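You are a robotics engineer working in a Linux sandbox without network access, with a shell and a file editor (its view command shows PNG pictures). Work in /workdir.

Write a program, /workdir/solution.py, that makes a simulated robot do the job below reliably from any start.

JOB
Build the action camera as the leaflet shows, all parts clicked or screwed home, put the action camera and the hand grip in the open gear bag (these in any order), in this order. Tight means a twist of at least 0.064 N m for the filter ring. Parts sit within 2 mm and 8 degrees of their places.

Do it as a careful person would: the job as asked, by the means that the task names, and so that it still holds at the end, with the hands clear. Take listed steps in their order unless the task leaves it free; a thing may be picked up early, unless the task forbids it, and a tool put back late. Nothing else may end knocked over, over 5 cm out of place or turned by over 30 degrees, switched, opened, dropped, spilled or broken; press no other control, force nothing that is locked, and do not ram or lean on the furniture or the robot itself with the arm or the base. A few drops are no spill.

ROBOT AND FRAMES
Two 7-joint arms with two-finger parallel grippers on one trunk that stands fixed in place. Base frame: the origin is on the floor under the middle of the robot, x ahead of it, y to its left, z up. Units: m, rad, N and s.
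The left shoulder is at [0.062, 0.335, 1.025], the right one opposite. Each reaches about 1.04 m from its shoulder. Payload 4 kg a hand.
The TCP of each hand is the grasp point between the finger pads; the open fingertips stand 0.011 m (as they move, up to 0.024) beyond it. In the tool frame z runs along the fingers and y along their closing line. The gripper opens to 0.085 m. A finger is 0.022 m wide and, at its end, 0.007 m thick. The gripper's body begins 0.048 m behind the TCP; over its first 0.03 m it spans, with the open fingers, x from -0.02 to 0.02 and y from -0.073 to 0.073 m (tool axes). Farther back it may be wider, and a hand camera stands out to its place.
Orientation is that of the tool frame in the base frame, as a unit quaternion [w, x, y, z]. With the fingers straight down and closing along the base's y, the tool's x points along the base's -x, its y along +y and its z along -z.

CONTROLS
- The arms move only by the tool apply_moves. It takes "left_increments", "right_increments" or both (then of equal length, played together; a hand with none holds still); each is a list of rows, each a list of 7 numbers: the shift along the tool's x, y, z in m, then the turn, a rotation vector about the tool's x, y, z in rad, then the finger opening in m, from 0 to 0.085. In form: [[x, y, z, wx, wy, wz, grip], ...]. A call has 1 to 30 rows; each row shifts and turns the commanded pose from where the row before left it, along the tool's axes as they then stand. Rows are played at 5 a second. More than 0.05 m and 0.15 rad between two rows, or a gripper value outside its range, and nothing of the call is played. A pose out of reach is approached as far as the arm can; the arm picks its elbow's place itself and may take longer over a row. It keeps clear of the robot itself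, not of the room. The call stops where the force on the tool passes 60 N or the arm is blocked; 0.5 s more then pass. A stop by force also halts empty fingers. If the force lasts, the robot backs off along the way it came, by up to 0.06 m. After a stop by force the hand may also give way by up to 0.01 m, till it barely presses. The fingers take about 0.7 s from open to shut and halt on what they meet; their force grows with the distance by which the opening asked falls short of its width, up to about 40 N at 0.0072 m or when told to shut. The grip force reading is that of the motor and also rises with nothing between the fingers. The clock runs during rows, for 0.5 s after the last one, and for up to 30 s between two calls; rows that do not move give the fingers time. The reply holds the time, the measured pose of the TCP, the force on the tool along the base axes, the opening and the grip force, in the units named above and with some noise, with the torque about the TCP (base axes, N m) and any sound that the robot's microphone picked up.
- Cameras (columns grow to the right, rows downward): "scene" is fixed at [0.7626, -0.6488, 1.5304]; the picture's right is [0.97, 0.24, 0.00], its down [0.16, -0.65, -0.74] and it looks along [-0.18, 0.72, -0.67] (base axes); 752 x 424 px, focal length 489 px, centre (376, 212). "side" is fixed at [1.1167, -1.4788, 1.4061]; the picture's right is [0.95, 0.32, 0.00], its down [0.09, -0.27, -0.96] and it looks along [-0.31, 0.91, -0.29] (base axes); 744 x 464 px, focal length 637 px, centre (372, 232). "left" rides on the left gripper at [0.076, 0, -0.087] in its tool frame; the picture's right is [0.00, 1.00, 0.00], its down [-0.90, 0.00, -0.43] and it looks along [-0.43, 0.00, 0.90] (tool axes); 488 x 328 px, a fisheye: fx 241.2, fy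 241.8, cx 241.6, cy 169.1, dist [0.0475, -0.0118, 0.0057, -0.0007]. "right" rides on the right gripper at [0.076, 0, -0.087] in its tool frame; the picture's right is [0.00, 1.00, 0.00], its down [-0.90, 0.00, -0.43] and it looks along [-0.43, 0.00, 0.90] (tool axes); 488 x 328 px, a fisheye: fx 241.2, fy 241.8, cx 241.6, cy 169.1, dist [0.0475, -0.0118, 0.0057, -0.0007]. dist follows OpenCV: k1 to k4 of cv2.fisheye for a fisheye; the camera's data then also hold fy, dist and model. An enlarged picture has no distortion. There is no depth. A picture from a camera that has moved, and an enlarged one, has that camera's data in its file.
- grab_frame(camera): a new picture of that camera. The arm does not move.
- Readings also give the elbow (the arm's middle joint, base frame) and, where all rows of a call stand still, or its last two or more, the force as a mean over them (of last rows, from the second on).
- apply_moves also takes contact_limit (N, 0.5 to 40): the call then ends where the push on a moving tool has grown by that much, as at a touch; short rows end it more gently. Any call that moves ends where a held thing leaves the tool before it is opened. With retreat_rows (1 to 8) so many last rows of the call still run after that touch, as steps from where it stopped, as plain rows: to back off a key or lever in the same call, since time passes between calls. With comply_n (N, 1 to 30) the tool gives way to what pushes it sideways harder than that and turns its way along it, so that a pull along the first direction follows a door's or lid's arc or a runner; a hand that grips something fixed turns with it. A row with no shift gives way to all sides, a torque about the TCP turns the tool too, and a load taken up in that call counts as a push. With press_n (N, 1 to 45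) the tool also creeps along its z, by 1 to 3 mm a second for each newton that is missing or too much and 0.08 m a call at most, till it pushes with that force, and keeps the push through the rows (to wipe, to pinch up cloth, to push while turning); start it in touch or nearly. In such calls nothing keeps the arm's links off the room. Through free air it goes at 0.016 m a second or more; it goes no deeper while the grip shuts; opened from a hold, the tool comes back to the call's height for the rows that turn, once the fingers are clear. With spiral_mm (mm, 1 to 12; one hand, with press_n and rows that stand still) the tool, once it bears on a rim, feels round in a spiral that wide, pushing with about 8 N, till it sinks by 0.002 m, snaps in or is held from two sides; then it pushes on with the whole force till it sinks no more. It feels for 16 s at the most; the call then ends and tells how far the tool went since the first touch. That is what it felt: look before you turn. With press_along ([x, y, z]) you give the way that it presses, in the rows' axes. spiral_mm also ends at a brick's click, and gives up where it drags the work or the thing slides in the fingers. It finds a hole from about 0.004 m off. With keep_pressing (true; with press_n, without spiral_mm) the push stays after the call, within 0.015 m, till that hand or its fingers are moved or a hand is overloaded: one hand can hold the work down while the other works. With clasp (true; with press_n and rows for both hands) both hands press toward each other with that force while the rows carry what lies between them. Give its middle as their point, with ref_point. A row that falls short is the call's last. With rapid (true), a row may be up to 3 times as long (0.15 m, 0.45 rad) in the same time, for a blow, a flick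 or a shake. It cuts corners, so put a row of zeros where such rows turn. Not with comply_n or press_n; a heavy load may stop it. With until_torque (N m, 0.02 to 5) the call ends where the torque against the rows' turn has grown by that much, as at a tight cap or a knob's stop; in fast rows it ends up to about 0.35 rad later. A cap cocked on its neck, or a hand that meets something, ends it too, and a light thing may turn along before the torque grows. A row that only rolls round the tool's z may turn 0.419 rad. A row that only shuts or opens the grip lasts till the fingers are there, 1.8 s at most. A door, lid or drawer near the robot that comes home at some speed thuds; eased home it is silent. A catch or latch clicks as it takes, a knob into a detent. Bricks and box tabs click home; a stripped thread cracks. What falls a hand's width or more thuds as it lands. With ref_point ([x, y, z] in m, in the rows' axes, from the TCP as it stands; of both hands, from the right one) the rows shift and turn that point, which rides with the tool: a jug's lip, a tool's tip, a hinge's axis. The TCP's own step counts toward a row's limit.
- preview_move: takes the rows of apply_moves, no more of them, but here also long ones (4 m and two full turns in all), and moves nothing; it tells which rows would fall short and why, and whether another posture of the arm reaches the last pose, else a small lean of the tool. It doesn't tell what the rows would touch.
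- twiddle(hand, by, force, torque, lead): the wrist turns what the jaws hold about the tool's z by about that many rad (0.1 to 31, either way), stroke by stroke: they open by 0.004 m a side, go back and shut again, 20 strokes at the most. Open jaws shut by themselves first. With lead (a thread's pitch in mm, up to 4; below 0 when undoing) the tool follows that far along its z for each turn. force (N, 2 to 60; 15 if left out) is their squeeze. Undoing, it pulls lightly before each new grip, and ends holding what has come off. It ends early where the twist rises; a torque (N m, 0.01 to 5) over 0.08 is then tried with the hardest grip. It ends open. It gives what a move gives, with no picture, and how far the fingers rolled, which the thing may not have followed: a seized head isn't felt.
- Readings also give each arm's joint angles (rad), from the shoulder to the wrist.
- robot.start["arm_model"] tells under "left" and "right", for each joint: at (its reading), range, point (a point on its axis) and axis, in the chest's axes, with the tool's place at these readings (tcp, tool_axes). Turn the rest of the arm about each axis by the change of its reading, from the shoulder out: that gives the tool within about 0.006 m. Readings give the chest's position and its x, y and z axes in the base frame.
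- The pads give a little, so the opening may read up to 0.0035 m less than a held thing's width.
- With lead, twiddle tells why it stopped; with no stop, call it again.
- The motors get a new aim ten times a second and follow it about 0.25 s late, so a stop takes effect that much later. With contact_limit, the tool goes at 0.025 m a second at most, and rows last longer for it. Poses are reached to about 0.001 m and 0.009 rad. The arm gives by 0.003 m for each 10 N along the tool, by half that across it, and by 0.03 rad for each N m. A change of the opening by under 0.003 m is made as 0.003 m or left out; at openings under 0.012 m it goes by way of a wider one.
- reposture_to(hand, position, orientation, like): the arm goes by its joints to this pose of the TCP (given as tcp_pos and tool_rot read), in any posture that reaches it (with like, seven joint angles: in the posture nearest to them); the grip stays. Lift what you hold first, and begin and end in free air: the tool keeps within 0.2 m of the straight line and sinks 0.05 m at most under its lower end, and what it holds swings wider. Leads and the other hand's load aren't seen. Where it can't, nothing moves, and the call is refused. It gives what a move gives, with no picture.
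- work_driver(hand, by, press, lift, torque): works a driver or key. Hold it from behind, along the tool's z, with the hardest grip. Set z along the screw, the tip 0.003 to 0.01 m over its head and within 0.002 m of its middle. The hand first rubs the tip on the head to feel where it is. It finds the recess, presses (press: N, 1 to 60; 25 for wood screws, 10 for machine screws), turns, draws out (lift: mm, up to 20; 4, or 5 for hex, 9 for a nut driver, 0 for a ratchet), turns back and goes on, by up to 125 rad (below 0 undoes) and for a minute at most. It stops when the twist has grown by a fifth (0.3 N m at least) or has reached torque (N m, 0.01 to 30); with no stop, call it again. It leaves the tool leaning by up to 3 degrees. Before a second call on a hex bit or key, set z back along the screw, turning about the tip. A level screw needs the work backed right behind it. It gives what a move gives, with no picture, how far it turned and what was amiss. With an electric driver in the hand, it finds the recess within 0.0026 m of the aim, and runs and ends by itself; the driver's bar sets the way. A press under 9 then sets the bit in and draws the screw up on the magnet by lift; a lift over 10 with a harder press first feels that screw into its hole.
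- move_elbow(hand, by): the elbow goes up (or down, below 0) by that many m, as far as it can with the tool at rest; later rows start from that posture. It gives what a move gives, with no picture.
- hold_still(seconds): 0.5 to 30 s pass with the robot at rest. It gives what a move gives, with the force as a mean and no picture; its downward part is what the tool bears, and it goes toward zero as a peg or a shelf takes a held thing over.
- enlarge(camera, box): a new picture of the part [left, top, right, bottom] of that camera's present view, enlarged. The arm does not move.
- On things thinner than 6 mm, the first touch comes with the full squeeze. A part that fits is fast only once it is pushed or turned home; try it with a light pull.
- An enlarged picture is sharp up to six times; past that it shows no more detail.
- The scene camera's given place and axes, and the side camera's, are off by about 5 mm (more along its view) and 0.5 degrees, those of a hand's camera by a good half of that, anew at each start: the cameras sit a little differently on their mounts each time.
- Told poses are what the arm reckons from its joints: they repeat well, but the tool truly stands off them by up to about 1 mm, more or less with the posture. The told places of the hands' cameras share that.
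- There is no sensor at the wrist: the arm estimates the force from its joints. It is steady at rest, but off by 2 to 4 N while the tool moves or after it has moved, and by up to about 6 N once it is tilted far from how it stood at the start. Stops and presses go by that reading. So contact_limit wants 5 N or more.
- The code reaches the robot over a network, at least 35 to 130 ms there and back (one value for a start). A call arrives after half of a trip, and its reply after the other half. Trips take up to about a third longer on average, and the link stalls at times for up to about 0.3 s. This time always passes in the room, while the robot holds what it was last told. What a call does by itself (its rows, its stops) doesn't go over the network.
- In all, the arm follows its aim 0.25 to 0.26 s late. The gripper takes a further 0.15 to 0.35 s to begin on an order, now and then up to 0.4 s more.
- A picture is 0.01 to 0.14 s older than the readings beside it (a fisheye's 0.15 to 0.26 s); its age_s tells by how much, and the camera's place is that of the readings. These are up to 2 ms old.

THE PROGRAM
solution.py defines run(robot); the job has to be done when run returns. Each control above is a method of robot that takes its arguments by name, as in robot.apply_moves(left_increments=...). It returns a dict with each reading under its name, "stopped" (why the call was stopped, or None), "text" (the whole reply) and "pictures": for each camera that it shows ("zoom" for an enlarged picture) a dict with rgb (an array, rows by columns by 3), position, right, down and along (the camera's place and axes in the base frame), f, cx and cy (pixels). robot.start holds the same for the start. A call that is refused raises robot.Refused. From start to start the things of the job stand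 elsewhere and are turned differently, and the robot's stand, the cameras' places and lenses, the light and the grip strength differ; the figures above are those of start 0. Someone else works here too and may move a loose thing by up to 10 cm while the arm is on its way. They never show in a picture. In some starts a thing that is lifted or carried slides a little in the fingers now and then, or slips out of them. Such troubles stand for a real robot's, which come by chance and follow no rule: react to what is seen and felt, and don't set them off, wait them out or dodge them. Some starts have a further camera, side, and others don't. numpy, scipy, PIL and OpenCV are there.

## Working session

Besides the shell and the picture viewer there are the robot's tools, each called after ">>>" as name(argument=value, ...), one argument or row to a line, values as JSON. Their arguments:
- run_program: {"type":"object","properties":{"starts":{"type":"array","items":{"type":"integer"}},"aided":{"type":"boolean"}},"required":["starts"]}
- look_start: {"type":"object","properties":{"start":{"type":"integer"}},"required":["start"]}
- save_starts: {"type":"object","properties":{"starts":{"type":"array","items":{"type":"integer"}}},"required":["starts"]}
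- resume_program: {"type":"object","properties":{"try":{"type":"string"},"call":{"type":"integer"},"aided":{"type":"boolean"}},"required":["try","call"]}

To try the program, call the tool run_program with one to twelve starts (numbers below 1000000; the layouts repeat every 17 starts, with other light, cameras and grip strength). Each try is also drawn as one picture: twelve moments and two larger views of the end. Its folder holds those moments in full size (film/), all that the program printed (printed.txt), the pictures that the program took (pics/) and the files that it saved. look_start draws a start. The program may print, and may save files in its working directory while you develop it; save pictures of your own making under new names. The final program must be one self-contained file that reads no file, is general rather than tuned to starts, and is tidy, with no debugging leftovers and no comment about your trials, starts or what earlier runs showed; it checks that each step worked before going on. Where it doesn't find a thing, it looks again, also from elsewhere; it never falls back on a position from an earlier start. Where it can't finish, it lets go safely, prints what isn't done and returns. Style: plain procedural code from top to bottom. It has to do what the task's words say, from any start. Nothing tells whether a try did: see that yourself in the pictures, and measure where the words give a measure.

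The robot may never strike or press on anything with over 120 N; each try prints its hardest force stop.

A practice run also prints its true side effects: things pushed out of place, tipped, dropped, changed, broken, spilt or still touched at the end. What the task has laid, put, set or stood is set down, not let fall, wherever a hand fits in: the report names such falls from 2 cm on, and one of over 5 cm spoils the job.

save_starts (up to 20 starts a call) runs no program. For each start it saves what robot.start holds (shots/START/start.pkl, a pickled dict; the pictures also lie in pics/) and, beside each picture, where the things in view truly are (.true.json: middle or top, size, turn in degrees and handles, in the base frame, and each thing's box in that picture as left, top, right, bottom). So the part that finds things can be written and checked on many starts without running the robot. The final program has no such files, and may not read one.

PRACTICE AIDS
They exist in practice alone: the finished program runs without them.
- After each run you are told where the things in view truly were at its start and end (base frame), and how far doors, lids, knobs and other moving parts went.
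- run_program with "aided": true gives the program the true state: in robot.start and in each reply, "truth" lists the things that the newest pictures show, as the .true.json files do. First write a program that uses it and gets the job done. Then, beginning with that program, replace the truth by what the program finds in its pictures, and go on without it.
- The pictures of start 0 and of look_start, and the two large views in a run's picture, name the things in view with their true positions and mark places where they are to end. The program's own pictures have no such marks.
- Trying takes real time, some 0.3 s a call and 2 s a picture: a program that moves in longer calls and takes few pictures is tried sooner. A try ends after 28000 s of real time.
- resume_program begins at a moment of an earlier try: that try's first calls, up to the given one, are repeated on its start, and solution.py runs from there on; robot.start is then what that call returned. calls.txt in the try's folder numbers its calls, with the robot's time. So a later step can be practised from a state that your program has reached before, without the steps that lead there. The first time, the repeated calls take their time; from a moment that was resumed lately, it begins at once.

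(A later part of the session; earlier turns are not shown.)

```bash
cd /workdir; grep -v "find_\|settle" runs/017_start35/log.txt | sed -n '/fit battery/,$p' | cut -c1-210 | head -24; echo ....; grep -v "find_\|settle" runs/017_start35/log.txt | sed -n '/fit front cover/,$p' | cut -c1-210 | head -12; echo; grep -v "find_\|settle" runs/017_start41/log.txt | sed -n '/pack hand grip/,$p' | cut -c1-210 | head -30; echo;  grep -v "find_\|settle" runs/017_start34/log.txt | sed -n '/> screw_home/,/fit lens cap/p' | cut -c1-250 | head -50
```

```text
[97] 206s > fit battery
[101] 214s  locate battery =  <397.1,124.6,747.6 y-35.1 t90.0> true [0.387, 0.132, 0.747] -30.0 90 [0.82, 0.82] 1.5s
[101] 214s  > put_aside battery [battery]
[105] 221s   locate battery =  <396.9,124.8,747.7 y-28.4 t90.0> true [0.387, 0.132, 0.747] -30.0 90 [0.82, 0.82] 1.6s
[105] 221s   > pick battery right 0.040 <-16.2,0.0,31.8 y180.0 t45.8>
[109] 237s    measure battery pic33 = True <397.0,125.5,746.9 y-27.6 t90.0> d=[ 0.13  0.69 -0.72] [0.81] 0.3s
[111] 240s    guard <370.2,143.9,766.3 y-34.1 t44.3> F [1.7, -0.7, 0.0] Tz 0.12 w 0.0513 
[114] 244s   > set_down <440.0,80.0,749.0 y60.0 t0.0>
[118] 259s    measure_grip pic34 =  d=[0.11 0.02 0.06] r=[-0.05 -0.13  0.07] [0.94, 0.94] 0.3s
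[120] 262s    guard <430.7,66.0,781.7 y-119.9 t45.6> F [4.3, -1.2, -1.7] Tz 0.76 w 0.0405 in body [ -4.98 154.97   0.33]
[121] 263s    guard STOP <431.2,66.4,781.7 y-119.7 t45.6> F [4.9, -1.5, -1.0] Tz 0.95 w 0.0405 in body [ -4.34 155.07   0.33]
[124] 266s    measure battery pic35 = True <440.2,79.9,749.0 y60.1 t0.0> d=[ 0.79 -0.97  0.08] [0.9] 0.3s
[125] 272s  TEXT ['right hand out of reach, approached as far as the arm can: row 25 (row 25: joint 5, 7 at its end (1 is at the shoulder); short by 0.0 m and 0.122 rad)']
[126] 272s  locate battery =  <440.4,79.5,749.2 y60.1 t0.0> true [0.44, 0.08, 0.761] 60.0 0 [0.94] 0.8s
[126] 272s  > pick battery right 0.040 <0.0,0.0,35.6 y-0.0 t0.0>
[127] 274s   TEXT ['right hand out of reach, approached as far as the arm can: row 2 (row 2: joint 5, 7 at its end (1 is at the shoulder); short by 0.006 m and 0.087 rad)']
[128] 275s   TEXT ['right hand out of reach, approached as far as the arm can: row 1 (row 1: joint 5, 7 at its end (1 is at the shoulder); short by 0.021 m and 0.122 rad)']
[129] 275s   measure battery pic37 = True <440.4,79.6,749.4 y60.1 t0.1> d=[0.   0.17 0.21] [0.93] 0.3s
[130] 276s   TEXT ['right hand out of reach, approached as far as the arm can: row 1 (row 1: joint 5, 7 at its end (1 is at the shoulder); short by 0.023 m and 0.122 rad)']
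[131] 277s   TEXT ['right hand out of reach, approached as far as the arm can: row 2 (row 2: joint 5, 7 at its end (1 is at the shoulder); short by 0.006 m and 0.035 rad)']
[131] 277s   guard <422.0,64.0,873.8 y39.0 t2.2> F [1.6, -0.8, -0.7] Tz 0.17 w 0.0513 
[132] 278s   TEXT ['right hand out of reach, approached as far as the arm can: row 1 (row 1: joint 5, 7 at its end (1 is at the shoulder); short by 0.023 m and 0.087 rad)']
[133] 278s > recover
[135] 280s > survey
....
[196] 389s > fit front cover
[198] 394s  locate front cover =  <663.5,-130.7,749.1 y105.6 t0.0> true [0.663, -0.13, 0.76] 106.0 0 [0.93] 0.7s
[198] 394s  > pick front cover right 0.048 <0.0,0.0,25.5 y-0.0 t0.0>
[201] 404s   TEXT ['right hand out of reach, approached as far as the arm can: row 2 (row 2: joint 5, 7 at its end (1 is at the shoulder); short by 0.007 m and 0.07 rad)']
[202] 406s   TEXT ['right hand out of reach, approached as far as the arm can: row 1 (row 1: joint 5, 7 at its end (1 is at the shoulder); short by 0.023 m and 0.105 rad)']
[203] 406s   measure front cover pic54 = False <663.5,-130.7,749.1 y105.6 t0.0> d=[0. 0. 0.] [0.0] 0.2s
[204] 408s  TEXT ['right hand out of reach, approached as far as the arm can: row 5 (row 5: joint 5, 7 at its end (1 is at the shoulder); short by 0.01 m and 0.017 rad)']
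[205] 409s  TEXT ['right hand out of reach, approached as far as the arm can: row 1 (row 1: joint 5, 7 at its end (1 is at the shoulder); short by 0.019 m and 0.017 rad)']
[207] 411s  TEXT ['right hand out of reach, approached as far as the arm can: row 2 (row 2: joint 5, 7 at its end (1 is at the shoulder); short by 0.01 m and 0.017 rad)']
[208] 412s  TEXT ['right hand out of reach, approached as far as the arm can: row 1 (row 1: joint 5, 7 at its end (1 is at the shoulder); short by 0.018 m and 0.017 rad)']
[210] 414s  TEXT ['right hand out of reach, approached as far as the arm can: row 3 (row 3: joint 5, 7 at its end (1 is at the shoulder); short by 0.015 m and 0.017 rad)']
[211] 415s  TEXT ['right hand out of reach, approached as far as the arm can: row 1 (row 1: joint 5, 7 at its end (1 is at the shoulder); short by 0.019 m and 0.017 rad)']

[327] 574s > pack hand grip
[329] 578s  locate_bag =  <712.5,185.2,740.0 y88.9 t0.0>[0.71, 0.185, 0.794]  0.9s
[335] 597s  locate hand grip =  <424.3,210.2,756.1 y-87.4 t89.8> true [0.423, 0.259, 0.757] 1.0 90 [0.56, 0.48, 0.57] 1.8s
[335] 597s  > put_aside hand grip [hand grip]
[339] 608s   locate hand grip =  <424.3,209.9,756.5 y-101.2 t90.0> true [0.423, 0.259, 0.757] 1.0 90 [0.55, 0.47] 1.5s
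[339] 608s   > pick hand grip left 0.034 <-10.3,0.0,103.0 y-0.0 t34.4>
[343] 624s    measure hand grip pic77 = True <424.0,210.0,757.0 y89.7 t90.0> d=[-0.28  0.17  0.46] [0.77] 0.3s
[345] 627s    guard <421.6,312.5,770.3 y91.6 t55.6> F [-0.5, -2.0, -1.3] Tz 0.3 w 0.0452 
[348] 630s   > set_down <444.0,-34.0,749.0 y0.0 t0.0>
[350] 642s    TEXT ['left hand out of reach, approached as far as the arm can: row 23 (row 23: joint 5, 7 at its end (1 is at the shoulder); short by 0.003 m and 0.07 rad)']
[351] 642s > recover
[352] 643s  > set_down <446.0,-34.0,749.0 y0.0 t0.0>
[353] 644s   TEXT ['left hand out of reach, approached as far as the arm can: row 2 (row 2: joint 5, 7 at its end (1 is at the shoulder); short by 0.01 m and 0.105 rad)']
[354] 645s   TEXT ['left hand out of reach, approached as far as the arm can: row 1 (row 1: joint 5, 7 at its end (1 is at the shoulder); short by 0.01 m and 0.105 rad)']
[355] 645s   measure_grip pic78 =  d=[-0.14  0.02  0.31] r=[ 0.03 -0.04  0.02] [0.64, 0.55] 0.3s
[356] 646s   TEXT ['left hand out of reach, approached as far as the arm can: row 1 (row 1: joint 5, 7 at its end (1 is at the shoulder); short by 0.01 m and 0.105 rad)']
[357] 646s > recover
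[358] 647s  > set_down <434.0,-34.0,749.0 y-90.0 t0.0>
[360] 650s   measure_grip pic79 =  d=[-0.03 -0.02  0.14] r=[0.01 0.03 0.  ] [0.66, 0.28] 0.3s
[362] 653s   guard <434.4,-24.2,852.3 y-89.9 t34.7> F [-0.6, -2.2, -0.6] Tz 0.05 w 0.0336 in body [291.02 206.51   7.74]
[363] 654s   guard STOP <434.3,-23.3,852.4 y-89.9 t34.6> F [0.6, -1.4, 0.7] Tz -0.08 w 0.0336 in body [291.22 205.46   7.83]
[366] 656s   measure hand grip pic80 = True <436.3,-34.4,749.3 y-89.7 t0.0> d=[ 1.61 -0.2  -0.02] [0.72] 0.3s
[366] 656s > survey
[367] 660s  TEXT ['left hand out of reach, approached as far as the arm can: row 13 (row 13: joint 5, 7 at its end (1 is at the shoulder); short by 0.013 m and 0.087 rad)']
[368] 660s  TEXT ['left hand out of reach, approached as far as the arm can: row 1 (row 1: joint 5, 7 at its end (1 is at the shoulder); short by 0.012 m and 0.087 rad)']
[370] 662s  TEXT ['left hand out of reach, approached as far as the arm can: row 4 (row 4: joint 5, 7 at its end (1 is at the shoulder); short by 0.008 m and 0.035 rad)']
[371] 663s  TEXT ['left hand out of reach, approached as far as the arm can: row 1 (row 1: joint 5, 7 at its end (1 is at the shoulder); short by 0.008 m and 0.035 rad)']
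[373] 664s  TEXT ['left hand out of reach, approached as far as the arm can: row 2 (row 2: joint 5, 7 at its end (1 is at the shoulder); short by 0.008 m and 0.035 rad)']
[374] 665s  TEXT ['left hand out of reach, approached as far as the arm can: row 1 (row 1: joint 5, 7 at its end (1 is at the shoulder); short by 0.019 m and 0.07 rad)']
[378] 672s survey =  board<402.8,-51.5,740.0 y90.1 t0.0> leaflet<571.8,-115.4,740.0 y-89.7 t0.0> bag<712.3,184.8,740.0 y89.5 t0.0> body<715.9,183.9,741.1 y-176.8 t0.1> holder<444.7,79.8,749.3 y90.1 t0.0> hand g

[225] 377s  > screw_home filter ring
[227] 383s   measure body pic52 = True <560.3,-4.0,750.0 y120.8 t0.2> d=[-0.44  0.03 -0.35] [0.55] 0.2s
[227] 383s   gap_of filter ring = 2.748  [0.55, 0.39, 0.87, 0.91, 0.85, 0.83, 0.25] 0.4s
[229] 386s   guard <567.7,-17.6,813.4 y178.4 t0.2> F [0.8, 0.2, -0.4] Tz 0.08 w 0.0396 
[233] 390s   press 15 <569.1,-17.0,808.8 y177.7 t0.5> F [-2.5, -3.6, 12.8] Tz -0.05 w 0.0283 
[234] 393s   press 15 <570.3,-16.3,806.2 y80.8 t0.6> F [-1.9, -2.9, 12.3] Tz 0.04 w 0.0281 
[235] 393s   measure body pic53 = True <563.1,-3.0,750.6 y121.5 t0.1> d=[0.17 0.22 0.58] [0.51] 0.1s
[235] 393s   body_turn pic53 1.700 = -0.012  [0.51] 0.4s
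[236] 397s   press 15 <571.4,-15.8,804.7 y-16.6 t0.7> F [-0.3, -2.4, 15.4] Tz 0.07 w 0.0281 
[237] 397s   measure body pic54 = True <563.5,-2.4,750.0 y120.3 t0.3> d=[-0.24 -0.08 -0.64] [0.46] 0.1s
[237] 397s   body_turn pic54 1.700 = 0.021  [0.46] 0.4s
[238] 401s   press 15 <571.3,-15.8,804.6 y-114.1 t0.6> F [-0.5, -2.1, 14.8] Tz 0.12 w 0.0281 
[239] 401s   measure body pic55 = True <564.0,-1.6,750.3 y117.6 t0.3> d=[-0.19 -0.03  0.3 ] [0.54] 0.1s
[239] 401s   body_turn pic55 1.700 = 0.046  [0.54] 0.4s
[248] 418s   measure body pic56 = True <562.2,-1.8,750.0 y117.3 t0.2> d=[-1.76 -0.21 -0.32] [0.57] 0.3s
[248] 418s   gap_of filter ring = 2.567  [0.57, 0.66, 0.8, 0.8, 0.79, 0.74, 0.28] 0.4s
[250] 420s   guard <569.7,-16.0,813.8 y178.1 t0.1> F [2.1, -1.4, 0.2] Tz 0.14 w 0.04 
[253] 424s   press 15 <570.9,-15.1,810.0 y178.5 t0.3> F [-3.0, -5.4, 14.2] Tz -0.04 w 0.0283 
[254] 428s   press 15 <571.0,-15.0,807.2 y81.1 t0.5> F [-1.1, -3.1, 15.5] Tz 0.1 w 0.0281 
[255] 428s   measure body pic57 = True <564.3,-0.7,751.1 y117.4 t0.1> d=[0.2  0.59 1.11] [0.61] 0.0s
[255] 428s   body_turn pic57 1.700 = -0.002  [0.61] 0.4s
[256] 431s   press 15 <571.8,-13.8,805.6 y-16.6 t0.3> F [-2.1, -2.6, 15.3] Tz 0.07 w 0.0281 
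[257] 431s   measure body pic58 = True <565.8,-0.4,751.6 y117.9 t0.2> d=[ 0.18 -0.17  0.52] [0.67] 0.0s
[257] 431s   body_turn pic58 1.700 = -0.010  [0.67] 0.3s
[258] 435s   press 15 <572.9,-13.7,804.8 y-113.7 t0.5> F [-0.6, -1.2, 15.4] Tz 0.14 w 0.0281 
[259] 435s   measure body pic59 = True <565.1,-1.0,751.7 y118.0 t0.3> d=[-0.06  0.03  0.13] [0.71] 0.0s
[259] 435s   body_turn pic59 1.700 = -0.001  [0.71] 0.4s
[267] 451s   measure body pic60 = True <564.5,-0.7,751.2 y118.5 t0.3> d=[-0.57  0.32 -0.52] [0.64] 0.3s
[267] 451s   gap_of filter ring = -0.304  [0.64, 0.9, 0.84, 0.81, 0.27, 0.3, 0.31] 0.5s
[269] 454s   guard <571.8,-14.4,812.3 y178.3 t0.4> F [-0.7, -0.1, -0.7] Tz 0.02 w 0.04 
[272] 458s   press 15 <573.5,-13.7,809.0 y178.3 t0.3> F [-2.2, -3.4, 15.1] Tz 0.03 w 0.0288 
[273] 461s   press 15 <574.3,-13.1,805.8 y80.9 t0.3> F [-3.2, -3.2, 14.4] Tz 0.14 w 0.0281 
[274] 461s   measure body pic61 = True <567.1,1.1,751.2 y118.6 t0.1> d=[ 0.17 -0.08  0.  ] [0.69] 0.0s
[274] 461s   body_turn pic61 1.700 = -0.003  [0.69] 0.3s
[275] 465s   press 15 <575.0,-12.5,804.7 y-16.6 t0.6> F [-2.3, -1.1, 13.6] Tz 0.04 w 0.0281 
[276] 465s   measure body pic62 = True <568.2,1.0,750.7 y118.1 t0.2> d=[-0.32 -0.07 -0.44] [0.69] 0.0s
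[276] 465s   body_turn pic62 1.700 = 0.010  [0.69] 0.3s
[277] 468s   press 15 <575.5,-12.4,804.6 y-113.5 t0.6> F [-0.4, -1.0, 15.3] Tz -0.01 w 0.0281 
[278] 468s   measure body pic63 = True <568.3,1.2,750.4 y116.8 t0.3> d=[-0.02  0.15 -0.39] [0.72] 0.1s
[278] 468s   body_turn pic63 1.700 = 0.022  [0.72] 0.4s
[289] 487s   measure body pic64 = True <565.6,0.5,750.3 y116.1 t0.4> d=[-2.73 -0.77 -0.06] [0.7] 0.3s
[289] 487s   gap_of filter ring = -0.314  [0.7, 0.88, 0.83, 0.78, 0.27, 0.28, 0.31] 0.5s
[291] 490s   guard <573.1,-13.5,811.2 y178.5 t0.3> F [0.4, -0.8, -0.6] Tz 0.03 w 0.0404 
[295] 495s   press 15 <573.9,-12.9,805.6 y178.5 t0.3> F [-2.9, -3.5, 13.9] Tz 0.01 w 0.0281 
[296] 498s   press 15 <574.5,-13.0,804.8 y81.2 t0.3> F [-1.7, -5.2, 13.6] Tz 0.11 w 0.0281 
[297] 498s   measure body pic65 = True <568.0,1.9,750.6 y116.2 t0.1> d=[0.06 0.29 0.27] [0.7] 0.0s
[297] 498s   body_turn pic65 1.700 = -0.002  [0.7] 0.3s
[298] 502s   TRUTH moved action camera [0.567, 0.001, 0.756] -> [0.573, 0.002, 0.756] 104.0 0
[298] 502s   press 15 <577.3,-12.0,804.7 y-16.2 t0.6> F [0.0, -2.2, 17.6] Tz 0.12 w 0.0281 
[299] 502s   measure body pic66 = True <574.6,3.0,750.2 y103.2 t0.2> d=[-0.06  0.08 -0.31] [0.76] 0.0s
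```

```bash
cd /workdir; ls; wc -l src/*.py dev/layer.py; cat src/a_geom.py src/g_move.py
```

```text
__pycache__
dev
pics
runs
shots
solution.py
src
start0
   91 src/a_geom.py
  135 src/b_shapes.py
   82 src/c_parts.py
   90 src/d_fit.py
  124 src/e_search.py
   99 src/f_find.py
  176 src/g_move.py
  229 src/h_look.py
  103 src/i_plan.py
   99 src/j_handle.py
  208 src/k_build.py
   83 src/l_job.py
   90 dev/layer.py
 1609 total
from functools import cache

import cv2
import numpy as np
from scipy.spatial import cKDTree
from scipy.spatial.transform import Rotation

MM = 0.001
UP = np.array([0.0, 0.0, 1.0])
HANDS = ("left", "right")
SHOULDER = {"left": np.array([0.062, 0.335, 1.025]), "right": np.array([0.062, -0.335, 1.025])}
UPPER_ARM, FOREARM, WRIST = 0.4208, 0.3143, 0.3095
OPEN = 0.085

state = {}


def shift(*xyz):
    pose = np.eye(4)
    pose[:3, 3] = np.ravel(xyz)
    return pose


def turn(*rotvec):
    pose = np.eye(4)
    pose[:3, :3] = cv2.Rodrigues(np.ravel(rotvec).astype(float))[0]
    return pose


def inverse(pose):
    return np.linalg.inv(pose)


def carry(pose, points):
    return points @ pose[:3, :3].T + pose[:3, 3]


def rotvec_of(pose):
    return Rotation.from_matrix(pose[:3, :3]).as_rotvec()


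def unit(v):
    return v / np.maximum(np.linalg.norm(v, axis=-1, keepdims=True), 1e-12)


def wrap(angle):
    return (angle + np.pi) % (2 * np.pi) - np.pi


def swing(a, b):
    """Rotation vector of the shortest turn from direction a to direction b."""
    axis = np.cross(a, b)
    return unit(axis) * np.arctan2(np.linalg.norm(axis), a @ b)


def fingers_down(yaw):
    return turn(0, 0, yaw) @ np.diag([-1.0, 1.0, -1.0, 1.0])


def lean_and_yaw(tool):
    lean = swing(-UP, tool[:3, 2])
    upright = turn(-lean) @ tool
    return lean, np.arctan2(-upright[0, 1], upright[1, 1])


def fingertip(opening):
    """How far the fingertips stand beyond the TCP."""
    return np.sqrt(0.05715**2 - (opening / 2 - 0.0055) ** 2) - 0.0326


def posture(hand, tool):
    """Stretch, bearing, wrist bend and wrist roll of the arm with its elbow up."""
    span = tool[:3, 3] - WRIST * tool[:3, 2] - SHOULDER[hand]
    stretch, bearing = np.linalg.norm(span), np.arctan2(span[1], span[0])
    inner = np.arccos(np.clip((stretch**2 + FOREARM**2 - UPPER_ARM**2) / (2 * stretch * FOREARM), -1, 1))
    slope = np.arcsin(span[2] / stretch) - inner
    forearm = np.array([np.cos(slope) * np.cos(bearing), np.cos(slope) * np.sin(bearing), np.sin(slope)])
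    x, y, z = forearm @ tool[:3, :3]
    return stretch, bearing, np.arccos(z), np.arctan2(y, x)


def between(hand, start, goal, step=0.04, twist=0.13):
    """Tool poses along a straight line; the wrist rolls the way that avoids its stop."""
    (lean0, yaw0), (lean1, yaw1) = lean_and_yaw(start), lean_and_yaw(goal)
    (_, bearing0, _, roll0), (_, bearing1, _, roll1) = posture(hand, start), posture(hand, goal)
    guess = roll1 - roll0 + bearing1 - bearing0
    yaw = guess + wrap(yaw1 - yaw0 - guess)
    way = goal[:3, 3] - start[:3, 3]
    count = int(max(np.linalg.norm(way) / step, np.hypot(yaw, np.linalg.norm(lean1 - lean0)) / twist)) + 1
    return [shift(start[:3, 3] + t * way) @ turn(lean0 + t * (lean1 - lean0)) @ fingers_down(yaw0 + t * yaw)
            for t in np.linspace(0, 1, count + 1)[1:]]


# ---------------------------------------------------------------- moving
# One hand works at a time, the other waits aside.

class Mishap(Exception):
    """A step didn't work out; it calls for a new look and another try."""


def ask(method, **arguments):
    reply = getattr(state["robot"], method)(**arguments)
    if "left_tcp_pos" in reply:
        state["reading"] = reply
    if any(line.startswith("heard") and "snap" in line for line in reply["text"].splitlines()):
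        state["snapped"] = True
    return reply


def reading(name):
    return state["reading"][f"{state['hand']}_{name}"]


def tcp():
    return shift(reading("tcp_pos")) @ turn(Rotation.from_quat(np.roll(reading("tool_rot"), -1)).as_rotvec())


def aim():
    """Where the tool is told to be; it stands off that by a little, as the joints stick and slip."""
    return state["aim"][state["hand"]]


def raised(pose, height):
    return shift(0, 0, height) @ pose


def play(poses, **options):
    """One call that leads the tool through the poses; returns why it was stopped, or None."""
    steps = [inverse(a) @ b for a, b in zip([aim(), *poses], poses)]
    rows = [[*step[:3, 3].tolist(), *rotvec_of(step).tolist(), float(state["opening"])] for step in steps]
    stopped = ask("apply_moves", **{state["hand"] + "_increments": rows}, **options)["stopped"]
    # The reading is trusted where it is far from the reckoning, and the more the longer the move was.
    error = inverse(poses[-1]) @ tcp()
    error = np.r_[error[:3, 3], rotvec_of(error)]
    trust = np.repeat([min(0.2 + 2.5 * sum(np.linalg.norm(step[:3, 3]) for step in steps), 1), 0.2], 3)
    state["aim"][state["hand"]] = poses[-1] @ motion(np.where(abs(error) > np.repeat([1.5 * MM, 0.015], 3), 1, trust) * error)
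    return stopped


def follow(poses, **options):
    """Leads the tool through the poses; tells whether a touch ended the move. Where it is blocked, it backs off."""
    path = [aim(), *poses]
    for first in range(0, len(poses), 30):
        stopped = play(poses[first:first + 30], **options)
        check_hold()
        if stopped and "as much as was asked" in stopped:
            return True
        if stopped:
            reached = np.argmin([np.linalg.norm(pose[:3] - tcp()[:3]) for pose in path])
            play(between(state["hand"], aim(), path[max(reached - 2, 0)], 0.02))
            raise Mishap(stopped)
    return False


def check_hold():
    name = state["held"]
    if name and reading("gripper_width") < max(state["width"] - 5 * MM, state["width"] / 2):
        state["held"] = None
        raise Mishap(f"the {name} slipped out of the fingers")


def straight(goal, step=0.03, **options):
    return follow(between(state["hand"], aim(), goal, step), **options)


def set_fingers(opening):
    state["opening"] = opening
    follow([aim()])


def settle(goal, tolerance=0.8 * MM):
    """Goes to the goal, and to it again from close by till the joints don't stick beside it."""
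    straight(goal)
    for _ in range(5):
        error = (inverse(goal) @ tcp())[:3, 3]
        if np.linalg.norm(error[:2]) < tolerance and abs(error[2]) < MM:
            return
        follow([raised(goal, 1.5 * MM) @ shift(MM, MM, 0), goal])


def grown(heights, margin):
    size = 2 * int(round(margin / CELL)) + 1
    return cv2.dilate(heights, cv2.getStructuringElement(cv2.MORPH_ELLIPSE, (size, size)))


@cache
def hand_points(*openings):
    return np.vstack([points_of(PALM), *[points_of(fingers_shape(opening)) for opening in openings]])


def headroom(pose, points, heights):
    """How far the lowest of the points stays above the map; below zero where they would strike it."""
    points = carry(pose, points)
    return (points[:, 2] - heights[cells_of(points)]).min()


def within_reach(tool):
    """The pose, leaned toward the shoulder as far as it takes to reach it."""
    for _ in range(25):
        stretch, bearing, _, _ = posture(state["hand"], tool)
        if stretch < 0.726:
            break
        tool = shift(tool[:3, 3]) @ turn(0.02 * np.sin(bearing), -0.02 * np.cos(bearing), 0) @ shift(-tool[:3, 3]) @ tool
    return tool


def travel(goal, opening=None):
    """Goes to the goal, and on the way rises just enough to pass over what stands there."""
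    hand, start = state["hand"], aim()
    opening = state["opening"] if opening is None else opening
    points = hand_points(round(reading("gripper_width"), 3))
    if state["held"]:
        points = np.vstack([points, carry(state["grip"], points_of(state["shapes"][state["held"]]))])
    else:
        points = np.vstack([points, hand_points(opening)])
    heights = grown(relief(), 0.016)
    line = [start, *between(hand, start, goal, 0.02)]
    levels = np.array([pose[2, 3] + max(0.012 - headroom(pose, points, heights), 0) for pose in line])
    path = [start]
    for i, pose in enumerate(line):
        path += between(hand, path[-1], within_reach(raised(pose, levels[max(i - 2, 0):i + 3].max() - pose[2, 3])))
    state["opening"] = opening
    follow([*path[1:], path[-1], *between(hand, path[-1], goal, 0.02), goal])
    if np.linalg.norm(tcp()[:3, 3] - goal[:3, 3]) > 4 * MM:
        straight(goal)


def park():
    side = 1 if state["hand"] == "left" else -1
    travel(shift(0.33, 0.4 * side, 1.1) @ fingers_down(np.pi + 0.24 * side), OPEN)


def use(hand):
    if hand != state["hand"]:
        park()
        state["hand"] = hand


def backward():
    """The level direction from the board toward the wall."""
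    board = state["at"]["board"]
    return board[:3, 1] * np.sign(board[:3, 1] @ board[:3, 3])


def strain(hand, tool):
    """How awkward a pose is for an arm; infinite where it is out of reach or near the shelf behind the board."""
    stretch, _, bend, roll = posture(hand, tool)
    lean = np.arccos(np.clip(-tool[2, 2], -1, 1))
    if not (0.3 < stretch < 0.725 and 0.35 < bend < 1.95 and abs(roll) < 2.4 and lean < 1.05):
        return np.inf
    wrist = tool[:3, 3] - WRIST * tool[:3, 2] - state["at"]["board"][:3, 3]
    if wrist[2] > 0.56 and wrist @ backward() > 0.1:
        return np.inf
    return 15 * max(stretch - 0.63, 0) + 0.05 * roll**2 + lean**2


def push():
    """The force with which the tool presses along its fingers."""
    return -tcp()[:3, 2] @ reading("ft_force")


def ease_off(idle):
    """Backs off till the tool presses no more than it did in free air."""
    for _ in range(6):
        if push() < idle + 2.5:
            return
        follow([aim() @ shift(0, 0, -0.3 * MM * (push() - idle))] * 2)
```

```bash
cd /workdir; cat src/h_look.py src/i_plan.py
```

```text
# ---------------------------------------------------------------- looking

FURNITURE = ("board", "leaflet", "bag")
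LOOSE = ("hand grip", "front cover", "body", "battery", "lens module", "filter ring", "memory card", "lens cap", "shutter cap")
# The share of its edges that a thing shows at least where it has been found.
FOUND = 0.45


def told_camera(shot):
    pose = shift(shot["position"])
    pose[:3, :3] = Rotation.from_matrix(np.transpose([shot["right"], shot["down"], shot["along"]])).as_matrix()
    return pose


def photograph(target, radius):
    """An enlarged picture by the working hand of what lies within radius of the target."""
    hand = state["hand"]
    lens = state["robot"].start["pictures"][hand]
    ray = carry(inverse(tcp() @ MOUNT), target)
    angle = np.arccos(unit(ray)[2])
    middle = (lens["cx"], lens["cy"]) + lens["f"] * (angle + lens["dist"][0] * angle**3) * unit(ray[:2])
    half = int(np.clip(lens["f"] * radius / np.linalg.norm(ray), 41, 160))
    middle = np.clip(middle, half, np.subtract(lens["rgb"].shape[1::-1], half)).astype(int)
    shot = ask("enlarge", camera=hand, box=np.r_[middle - half, middle + half].tolist())["pictures"]["zoom"]
    image = cv2.GaussianBlur(shot["rgb"].astype(np.float32), (0, 0), 0.7) / state["tint"].get(hand, np.float32(1))
    tool = shift(-state["offset"][hand]) @ told_camera(shot) @ inverse(MOUNT)
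    blinds = moved(tool, fingers_shape(round(reading("gripper_width"), 4)))["solids"]
    return masked({"hand": hand, "tool": tool, "f": shot["f"], "centre": np.array([shot["cx"], shot["cy"]]) - 0.5,
                   "image": image, "blinds": blinds, "free": np.ones(image.shape[:2], bool)}, blinds, 1.5 * MM)


def past_load(picture):
    """The picture without what the hand holds."""
    if not state["held"]:
        return picture
    solids = moved(picture["tool"] @ state["grip"], state["shapes"][state["held"]])["solids"]
    return masked(dict(picture, blinds=picture["blinds"] + solids), solids, 1.5 * MM)


def viewpoint(hand, target, distance, lean, roll=0.0, slant=0.24):
    """The tool pose from which the camera sees the target at this distance, slanted from the fingers' line."""
    x, y, _ = target - SHOULDER[hand]
    eye = MOUNT[:3, 3] + distance * np.array([-np.sin(slant), 0, np.cos(slant)])
    return shift(target) @ turn(0, 0, np.arctan2(y, x)) @ turn(0, -lean, 0) @ fingers_down(np.pi + roll) @ shift(-eye)


def solids_but(*names):
    return [solid for name in state["at"] if name not in names for solid in placed(name)["solids"]]


def look_at(name, distance, radius, slant=0.24, across=None):
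    """A picture of a thing from a pose with a clear view of it; with across, from that direction or its opposite."""
    shape = placed(name)
    target, points = middle_of(shape), thinned(shape["edges"], 60)[:, :3]
    others, heights = solids_but(name, "board"), grown(relief(), 0.016)
    options = []
    for hand in [state["hand"]] if state["held"] else HANDS:
        for lean in np.arange(0, 0.8, 0.15):
            for roll in np.arange(-2.1, 2.2, 0.7):
                tool = viewpoint(hand, target, distance, lean, roll, slant)
                tool = raised(tool, max(0.02 - headroom(tool, hand_points(OPEN), heights), 0))
                eye = carry(tool, MOUNT[:3, 3])
                cost = strain(hand, tool) + 0.5 * (hand != state["hand"]) + 10 * hidden(points, eye, others).mean()
                options.append((cost - (0 if across is None else 8 * abs(across @ unit(eye - target))), hand, tool))
    _, hand, tool = min(options, key=lambda option: option[0])
    use(hand)
    travel(tool)
    return past_load(photograph(target, radius))


def tint_of(images):
    """The colour in which a camera shows the board's mat, which is the coolest of what is bright and wide."""
    colours = np.vstack([image.reshape(-1, 3)[::7] for image in images]) + 8
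    colours = colours[(colours[:, 1] > np.percentile(colours[:, 1], 55)) & (colours.max(1) < 255)]
    coolness = colours[:, 2] / colours[:, 0]
    low, high = np.percentile(coolness, (70, 90))
    tint = colours[(coolness > low) & (coolness < high)].mean(0) - 8
    return np.float32(tint / tint[1])


def overview():
    """Pictures that together show the whole work place."""
    pictures = []
    for hand in sorted(HANDS, key=lambda hand: hand != state["hand"]):
        use(hand)
        near, far = (0.13, 0.22) if hand == "left" else (-0.13, -0.13)
        for target, distance, lean in (((0.42, near, 0.76), 0.4, 0.24), ((0.68, far, 0.76), 0.43, 0.55)):
            travel(viewpoint(hand, np.array(target), distance, lean), OPEN)
            pictures.append(photograph(np.array(target), 0.54 * distance))
        if hand not in state["tint"]:
            state["tint"][hand] = tint_of([picture["image"] for picture in pictures[-2:]])
            for picture in pictures[-2:]:
                picture["image"] /= state["tint"][hand]
    return pictures


def draw_map(pictures, names):
    """Puts the furniture and these loose things on the map; what isn't seen stays off it."""
    packed = {name: inverse(state["at"]["bag"]) @ state["at"][name] for name in state["packed"]}
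    state["at"] = {}
    for name in FURNITURE:
        board = placed("board")["solids"] if "board" in state["at"] else []
        pose, score = find_furniture(name, [masked(picture, board, 2 * MM) for picture in pictures])
        if score < 0.12:
            raise Mishap(f"the {name} isn't to be seen")
        state["at"][name] = pose
        if name != "board":
            pictures = [masked(picture, placed(name)["solids"], 2 * MM) for picture in pictures]
    state["at"].update({name: state["at"]["bag"] @ pose for name, pose in packed.items()})
    if state["holder"] is not None:
        state["at"]["holder"] = state["at"]["board"] @ state["holder"]
    for name in names:
        pose, score = find_part(name, pictures, relief())
        if score > 0.12:
            state["at"][name] = pose
        if score > 0.25:
            pictures = [masked(picture, placed(name)["solids"], MM) for picture in pictures]


def calibrate():
    """Finds how the working hand's camera truly sits, from the finger pads at several openings."""
    hand, sights = state["hand"], []
    spots = carry(state["at"]["board"], np.c_[square(0.2, 0.05) * (1, 0), np.full(81, 9 * MM)])
    spot = min(spots, key=lambda spot: abs(np.linalg.norm(spot - SHOULDER[hand]) - 0.6))
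    travel(viewpoint(hand, spot, 0.29, 0, slant=0.6))
    for opening in (0.012, 0.035, 0.06, OPEN):
        set_fingers(opening)
        ask("hold_still", seconds=0.8)
        picture = photograph(tcp()[:3, 3], max(opening / 2 + 0.022, 0.03))
        sights.append((pads_shape(reading("gripper_width")),
                       dict(picture, tool=np.eye(4), blinds=[], free=np.ones_like(picture["free"]),
                            colours=np.full((len(COLOURS), *picture["free"].shape), 0.4, np.float32))))
    pads, picture = sights[1]
    starts = np.array([shift(MOUNT[:3, :3] @ (x, y, z)) for x, y in square(7.5 * MM, 1.5 * MM) for z in (-5 * MM, 0, 5 * MM)])
    mount = inverse(search(pads, starts, [picture], MM, np.array([2, 2, 4, 10, 10, 10]) * MM)[0]) @ MOUNT
    prior = np.diag(1 / np.repeat([0.004, 0.006], 3) ** 2)
    for blur in (3, 2, 2, 1.5, 1.5, 1, 1, 1, 1):
        state["mount"][hand], lever, off = mount, -adjoint(mount), inverse(MOUNT) @ mount
        normals, pulls, _ = zip(*[edge_terms(pads, np.eye(4), picture, blur) for pads, picture in sights])
        mount = mount @ motion(np.linalg.solve(lever.T @ sum(normals) @ lever + prior,
                                               lever.T @ sum(pulls) - prior @ np.r_[off[:3, 3], rotvec_of(off)]))


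def survey():
    """Maps all that lies about."""
    pictures = overview()
    for hand in sorted(set(HANDS) - set(state["calibrated"]), key=lambda hand: hand != state["hand"]):
        if not state["at"]:
            draw_map(pictures, ["hand grip"])
        use(hand)
        calibrate()
        state["calibrated"].append(hand)
    draw_map(pictures, [name for name in LOOSE if name not in (*state["fitted"], *state["packed"])])


def radius_of(name):
    return np.ptp(state["shapes"][name]["edges"][:, :3], axis=0).max() / 2


def measure(name, picture, reach=4 * MM, sure=None):
    """Corrects the place of a thing that is known to within reach, or as sure as given; tells whether it shows there."""
    shape, pose = state["shapes"][name], state["at"][name]
    level = abs(pose[2, :3]).max() > 0.999
    up, tilt = (pose[2, :3].round(), 0.003) if level else (pose[2, :3], 0.05)
    spin = 0.001 if name in ROUND and up[2] == 1 else 0.1
    doubt = np.array([sure, sure, sure, tilt, tilt, sure / 0.05] if sure else [2 * MM, 2 * MM, MM, tilt, tilt, spin])
    if not sure:
        starts = np.array([shift(x, y, 0) @ pose for x, y in square(reach, 2 * MM)])
        pose = search(shape, starts, [picture], 1.5 * MM, doubt * (1, 1, 1, 1, 1, 2), 6)[0]
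    pose = nudged(pose[None], np.r_[0, 0, 0, swing(pose[:3, :3] @ up, UP)][None], middle_of(shape))[0]
    pose, share = refine(shape, pose, picture, doubt, solids_but(name, "board"))
    if share >= FOUND:
        state["at"][name] = pose
    return share >= FOUND


def measure_grip(picture):
    """Corrects where the held thing sits in the fingers."""
    name, known = state["held"], state["grip"]
    shape, picture = state["shapes"][name], dict(picture, tool=np.eye(4), blinds=fingers_shape(round(reading("gripper_width"), 4))["solids"])
    doubt = np.array([1.5 * MM, 0.3 * MM, 0.7 * MM, 0.004, 0.02, 0.004])
    pose, share = refine(shape, known, picture, doubt)
    steps = np.array([(x, 0, z, 0, pitch, 0) for x, z in square(9 * MM, 3 * MM) for pitch in np.arange(-0.45, 0.5, 0.15)])
    starts = nudged(np.tile(known, (len(steps), 1, 1)), steps, middle_of(shape))
    slid = search(shape, starts, [picture], 2 * MM, np.array([4 * MM, 0.5 * MM, 4 * MM, 0, 0.2, 0]), 6)[0]
    slid, slid_share = refine(shape, slid, picture, doubt)
    if max(share, slid_share) < 0.3:
        raise Mishap(f"the {name} isn't to be seen in the fingers")
    state["grip"] = slid if slid_share > share + 0.05 else pose


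def resting_pose(name, pictures):
    """How a thing lies near its mapped place, and the share of its edges that show."""
    shape, others = state["shapes"][name], solids_but(name, "board")
    places, ground = middle_of(placed(name))[:2] + square(9 * MM, 3 * MM), relief(*LOOSE, "holder")
    starts = np.vstack([spread(name, rest, places, ground, 0.2) for rest in rests(name)])
    flat = search(shape, starts, pictures, 2 * MM, FLAT * 0.3, 8)[0]
    flat, share = refine(shape, flat, pictures[-1], np.array([2 * MM, 2 * MM, 0.5 * MM, 0.003, 0.003, 0.1]), others)
    if share < 0.75 and np.ptp(ground[cells_of(places.mean(0) + circle(2.5 * radius_of(name)))]) > 0:
        # It may lean on the edge of the board.
        starts = np.vstack([spread(name, rest, places[::4], np.full_like(ground, TABLE + 4 * MM), 0.3) for rest in rests(name)])
        starts = np.vstack([nudged(starts, np.tile([0, 0, 0, *lean, 0], (len(starts), 1)), middle_of(shape)) for lean in circle(0.56, count=8)])
        leaning = search(shape, starts, pictures, 3 * MM, np.array([0.02, 0.02, 0.004, 0.25, 0.25, 0.5]))[0]
        leaning, leaning_share = refine(shape, leaning, pictures[-1], np.array([2 * MM, 2 * MM, MM, 0.1, 0.1, 0.1]), others)
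        if leaning_share > share + 0.2:
            return leaning, leaning_share
    return flat, share


def locate(name):
    """Finds from close by how a thing lies; where it isn't in its place, looks for it round about."""
    if name not in state["at"]:
        raise Mishap(f"the {name} isn't to be seen")
    for _ in range(2):
        pictures = [look_at(name, 0.21, radius_of(name) + 0.022)]
        pose, share = resting_pose(name, pictures)
        if share >= FOUND and pose[2, 2] < 0.7:
            # Which end of a lying thing is its top shows only from the side.
            state["at"][name] = pose
            pictures.insert(0, look_at(name, 0.19, radius_of(name) + 0.022, 0.55, pose[:3, 2]))
            pose, share = resting_pose(name, pictures)
        if share >= FOUND:
            state["at"][name] = pose
            return
        picture = masked(look_at(name, 0.32, 0.17), solids_but(name, "board"), MM)
        state["at"][name] = find_part(name, [picture], relief(name))[0]
    raise Mishap(f"the {name} isn't where it was seen")


# ---------------------------------------------------------------- planning a move
# A goal is a cost and a pose for the thing; a grasp is the tool's pose in the thing's frame.

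# A thing's widths, first the one by which it is fitted; the height of the spot gripped, and how far the fingertips pass it.
GRIPS = {"body": ((47.9, 73.8), 7, 4), "memory card": ((2.0,), 17, 4), "battery": ((40.4, 15), 16, 3),
         "lens module": ((40.8, 36), 16, 3), "front cover": ((47.9, 73.8), 8, 4), "filter ring": ((28.8,), 5, 1.5),
         "lens cap": ((35.4,), 5, 2), "shutter cap": ((13.7,), 5, 2.5), "hand grip": ((33.6,), 88, 8)}
PITCHES = (0, 0.15, 0.3, 0.45, 0.6, 0.8, 1.0, np.pi / 2, 2.35)


def grasps(name, square_on):
    """The cost, width and pose of each grasp; with square_on, only those with which a part can be fitted."""
    widths, height, depth = GRIPS[name]
    if name == "body" and "front cover" in state["fitted"]:
        height = 26
    count = 12 if name in ROUND else 2 if square_on else 2 * len(widths)
    for k in range(count):
        second = k % len(widths) if count == 4 else 0
        yaw = 2 * np.pi * k / count + (np.pi / 2 if name == "memory card" else 0)
        for pitch in {sign * pitch for pitch in PITCHES[:1 if square_on else None] for sign in (1, -1)}:
            # A slanted finger reaches lower with its corner.
            width, past = widths[second] * MM, (depth - 3 * abs(np.sin(2 * pitch))) * MM
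            yield (0.6 * min(abs(pitch), 0.5) + 0.3 * second, width, shift(0, 0, height * MM) @ turn(0, 0, yaw)
                   @ turn(0, pitch, 0) @ fingers_down(0) @ shift(0, 0, past - fingertip(width)))


def opening_for(width):
    return round(min(width + 11 * MM, OPEN), 4)


def effort(hand, tool, width, maps):
    """The cost of having the hand there: for its strain, and for each margin that it doesn't keep."""
    cost = max(strain(hand, tool), strain(hand, raised(tool, 0.04)))
    if cost == np.inf:
        return cost
    points = hand_points(width, opening_for(width))
    for heights, penalty in zip(maps, (0.4, 0.8, np.inf)):
        if headroom(tool, points, heights) > MM:
            break
        cost += penalty
    return cost


def choose(name, goals, square_on=False, without=None):
    """The best hand, width, grasp and goal for moving a thing, or None."""
    heights = relief(name, without)
    maps = [grown(heights, margin * MM) for margin in (10, 6, 2)]
    picks = [(cost + 0.2 * (hand != state["hand"]) + effort(hand, state["at"][name] @ grasp, width, maps), hand, width, grasp)
             for hand in HANDS for cost, width, grasp in grasps(name, square_on)]
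    least, best = np.inf, None
    for pick_cost, hand, width, grasp in sorted(picks, key=lambda pick: pick[0]):
        for goal_cost, goal in sorted(goals, key=lambda goal: goal[0]):
            if pick_cost + goal_cost >= least:
                break
            cost = pick_cost + goal_cost + effort(hand, goal @ grasp, width, maps)
            if cost < least:
                least, best = cost, (hand, width, grasp, goal)
    return best


def room(blocked):
    return cv2.distanceTransform(np.uint8(~blocked), cv2.DIST_L2, 5) * CELL


def spot_costs(name):
    """Cell by cell, how bad a place it is for setting the thing down."""
    heights, ground = relief(name), relief(*LOOSE, "holder")
    feet = np.vstack([placed(furniture)["edges"][:, :3] for furniture in FURNITURE])
    feet = np.transpose(cells_of(feet[feet[:, 2] < TABLE + 0.01]))[:, ::-1].astype(np.int32)
    table = cv2.fillConvexPoly(np.zeros(ground.shape, np.uint8), cv2.convexHull(feet), 1) > 0
    radius = 1.2 * radius_of(name) if name != "hand grip" else 0.018
    level = room(~table | (cv2.morphologyEx(ground, cv2.MORPH_GRADIENT, np.ones((3, 3))) > MM)) - radius
    clear = room((heights > ground + MM) | (ground > TABLE + 0.02)) - radius
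    from_tall = room(heights > TABLE + 0.07)
    reach = sum((np.linalg.norm(GRID - SHOULDER[hand][:2], axis=2) - 0.6).clip(0) for hand in HANDS)
    cost = 40 * (0.025 - level).clip(0) + 40 * (0.035 - clear).clip(0) + 30 * (0.11 - from_tall).clip(0) + 8 * reach
    cost += 20 * (0.09 - clear).clip(0) if name == "hand grip" else 0.7 * (ground < TABLE + MM)
    return np.where((level > 5 * MM) & (clear > 8 * MM), cost, np.inf)


def free_spots(name):
    """Goals for setting a thing aside: upright if it can be, else lying such that it can be stood up next."""
    ground, here = relief(*LOOSE, "holder"), state["at"].get(name, tcp())
    cost = spot_costs(name) + 2 * np.linalg.norm(GRID - here[:2, 3], axis=2)
    goals = []
    for _ in range(8):
        cell = np.unravel_index(cost.argmin(), cost.shape)
        outward = unit(np.r_[GRID[cell], 0])
        for rest in rests(name)[:1 if here[2, 2] > 0.7 else 3] if cost[cell] < np.inf else []:
            for yaw in np.arange(12) * np.pi / 6:
                goal = shift(*GRID[cell], ground[cell]) @ turn(0, 0, yaw) @ rest
                goals.append((cost[cell] + (0 if rest[2, 2] > 0.7 else 8 + 3 * abs(goal[:3, 2] @ outward)), goal))
        cost[np.linalg.norm(GRID - GRID[cell], axis=2) < 0.03] = np.inf
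    return goals


def obstacle(name, goals, spared, square_on=False):
    """The nearest loose thing without which there would be a way to move this one."""
    others = [other for other in LOOSE if other in state["at"] and other not in (name, "memory card", *spared, *state["packed"])]
    others.sort(key=lambda other: np.linalg.norm(state["at"][other][:3, 3] - state["at"][name][:3, 3]))
    return next((other for other in others if choose(name, goals, square_on, other)), None)
```

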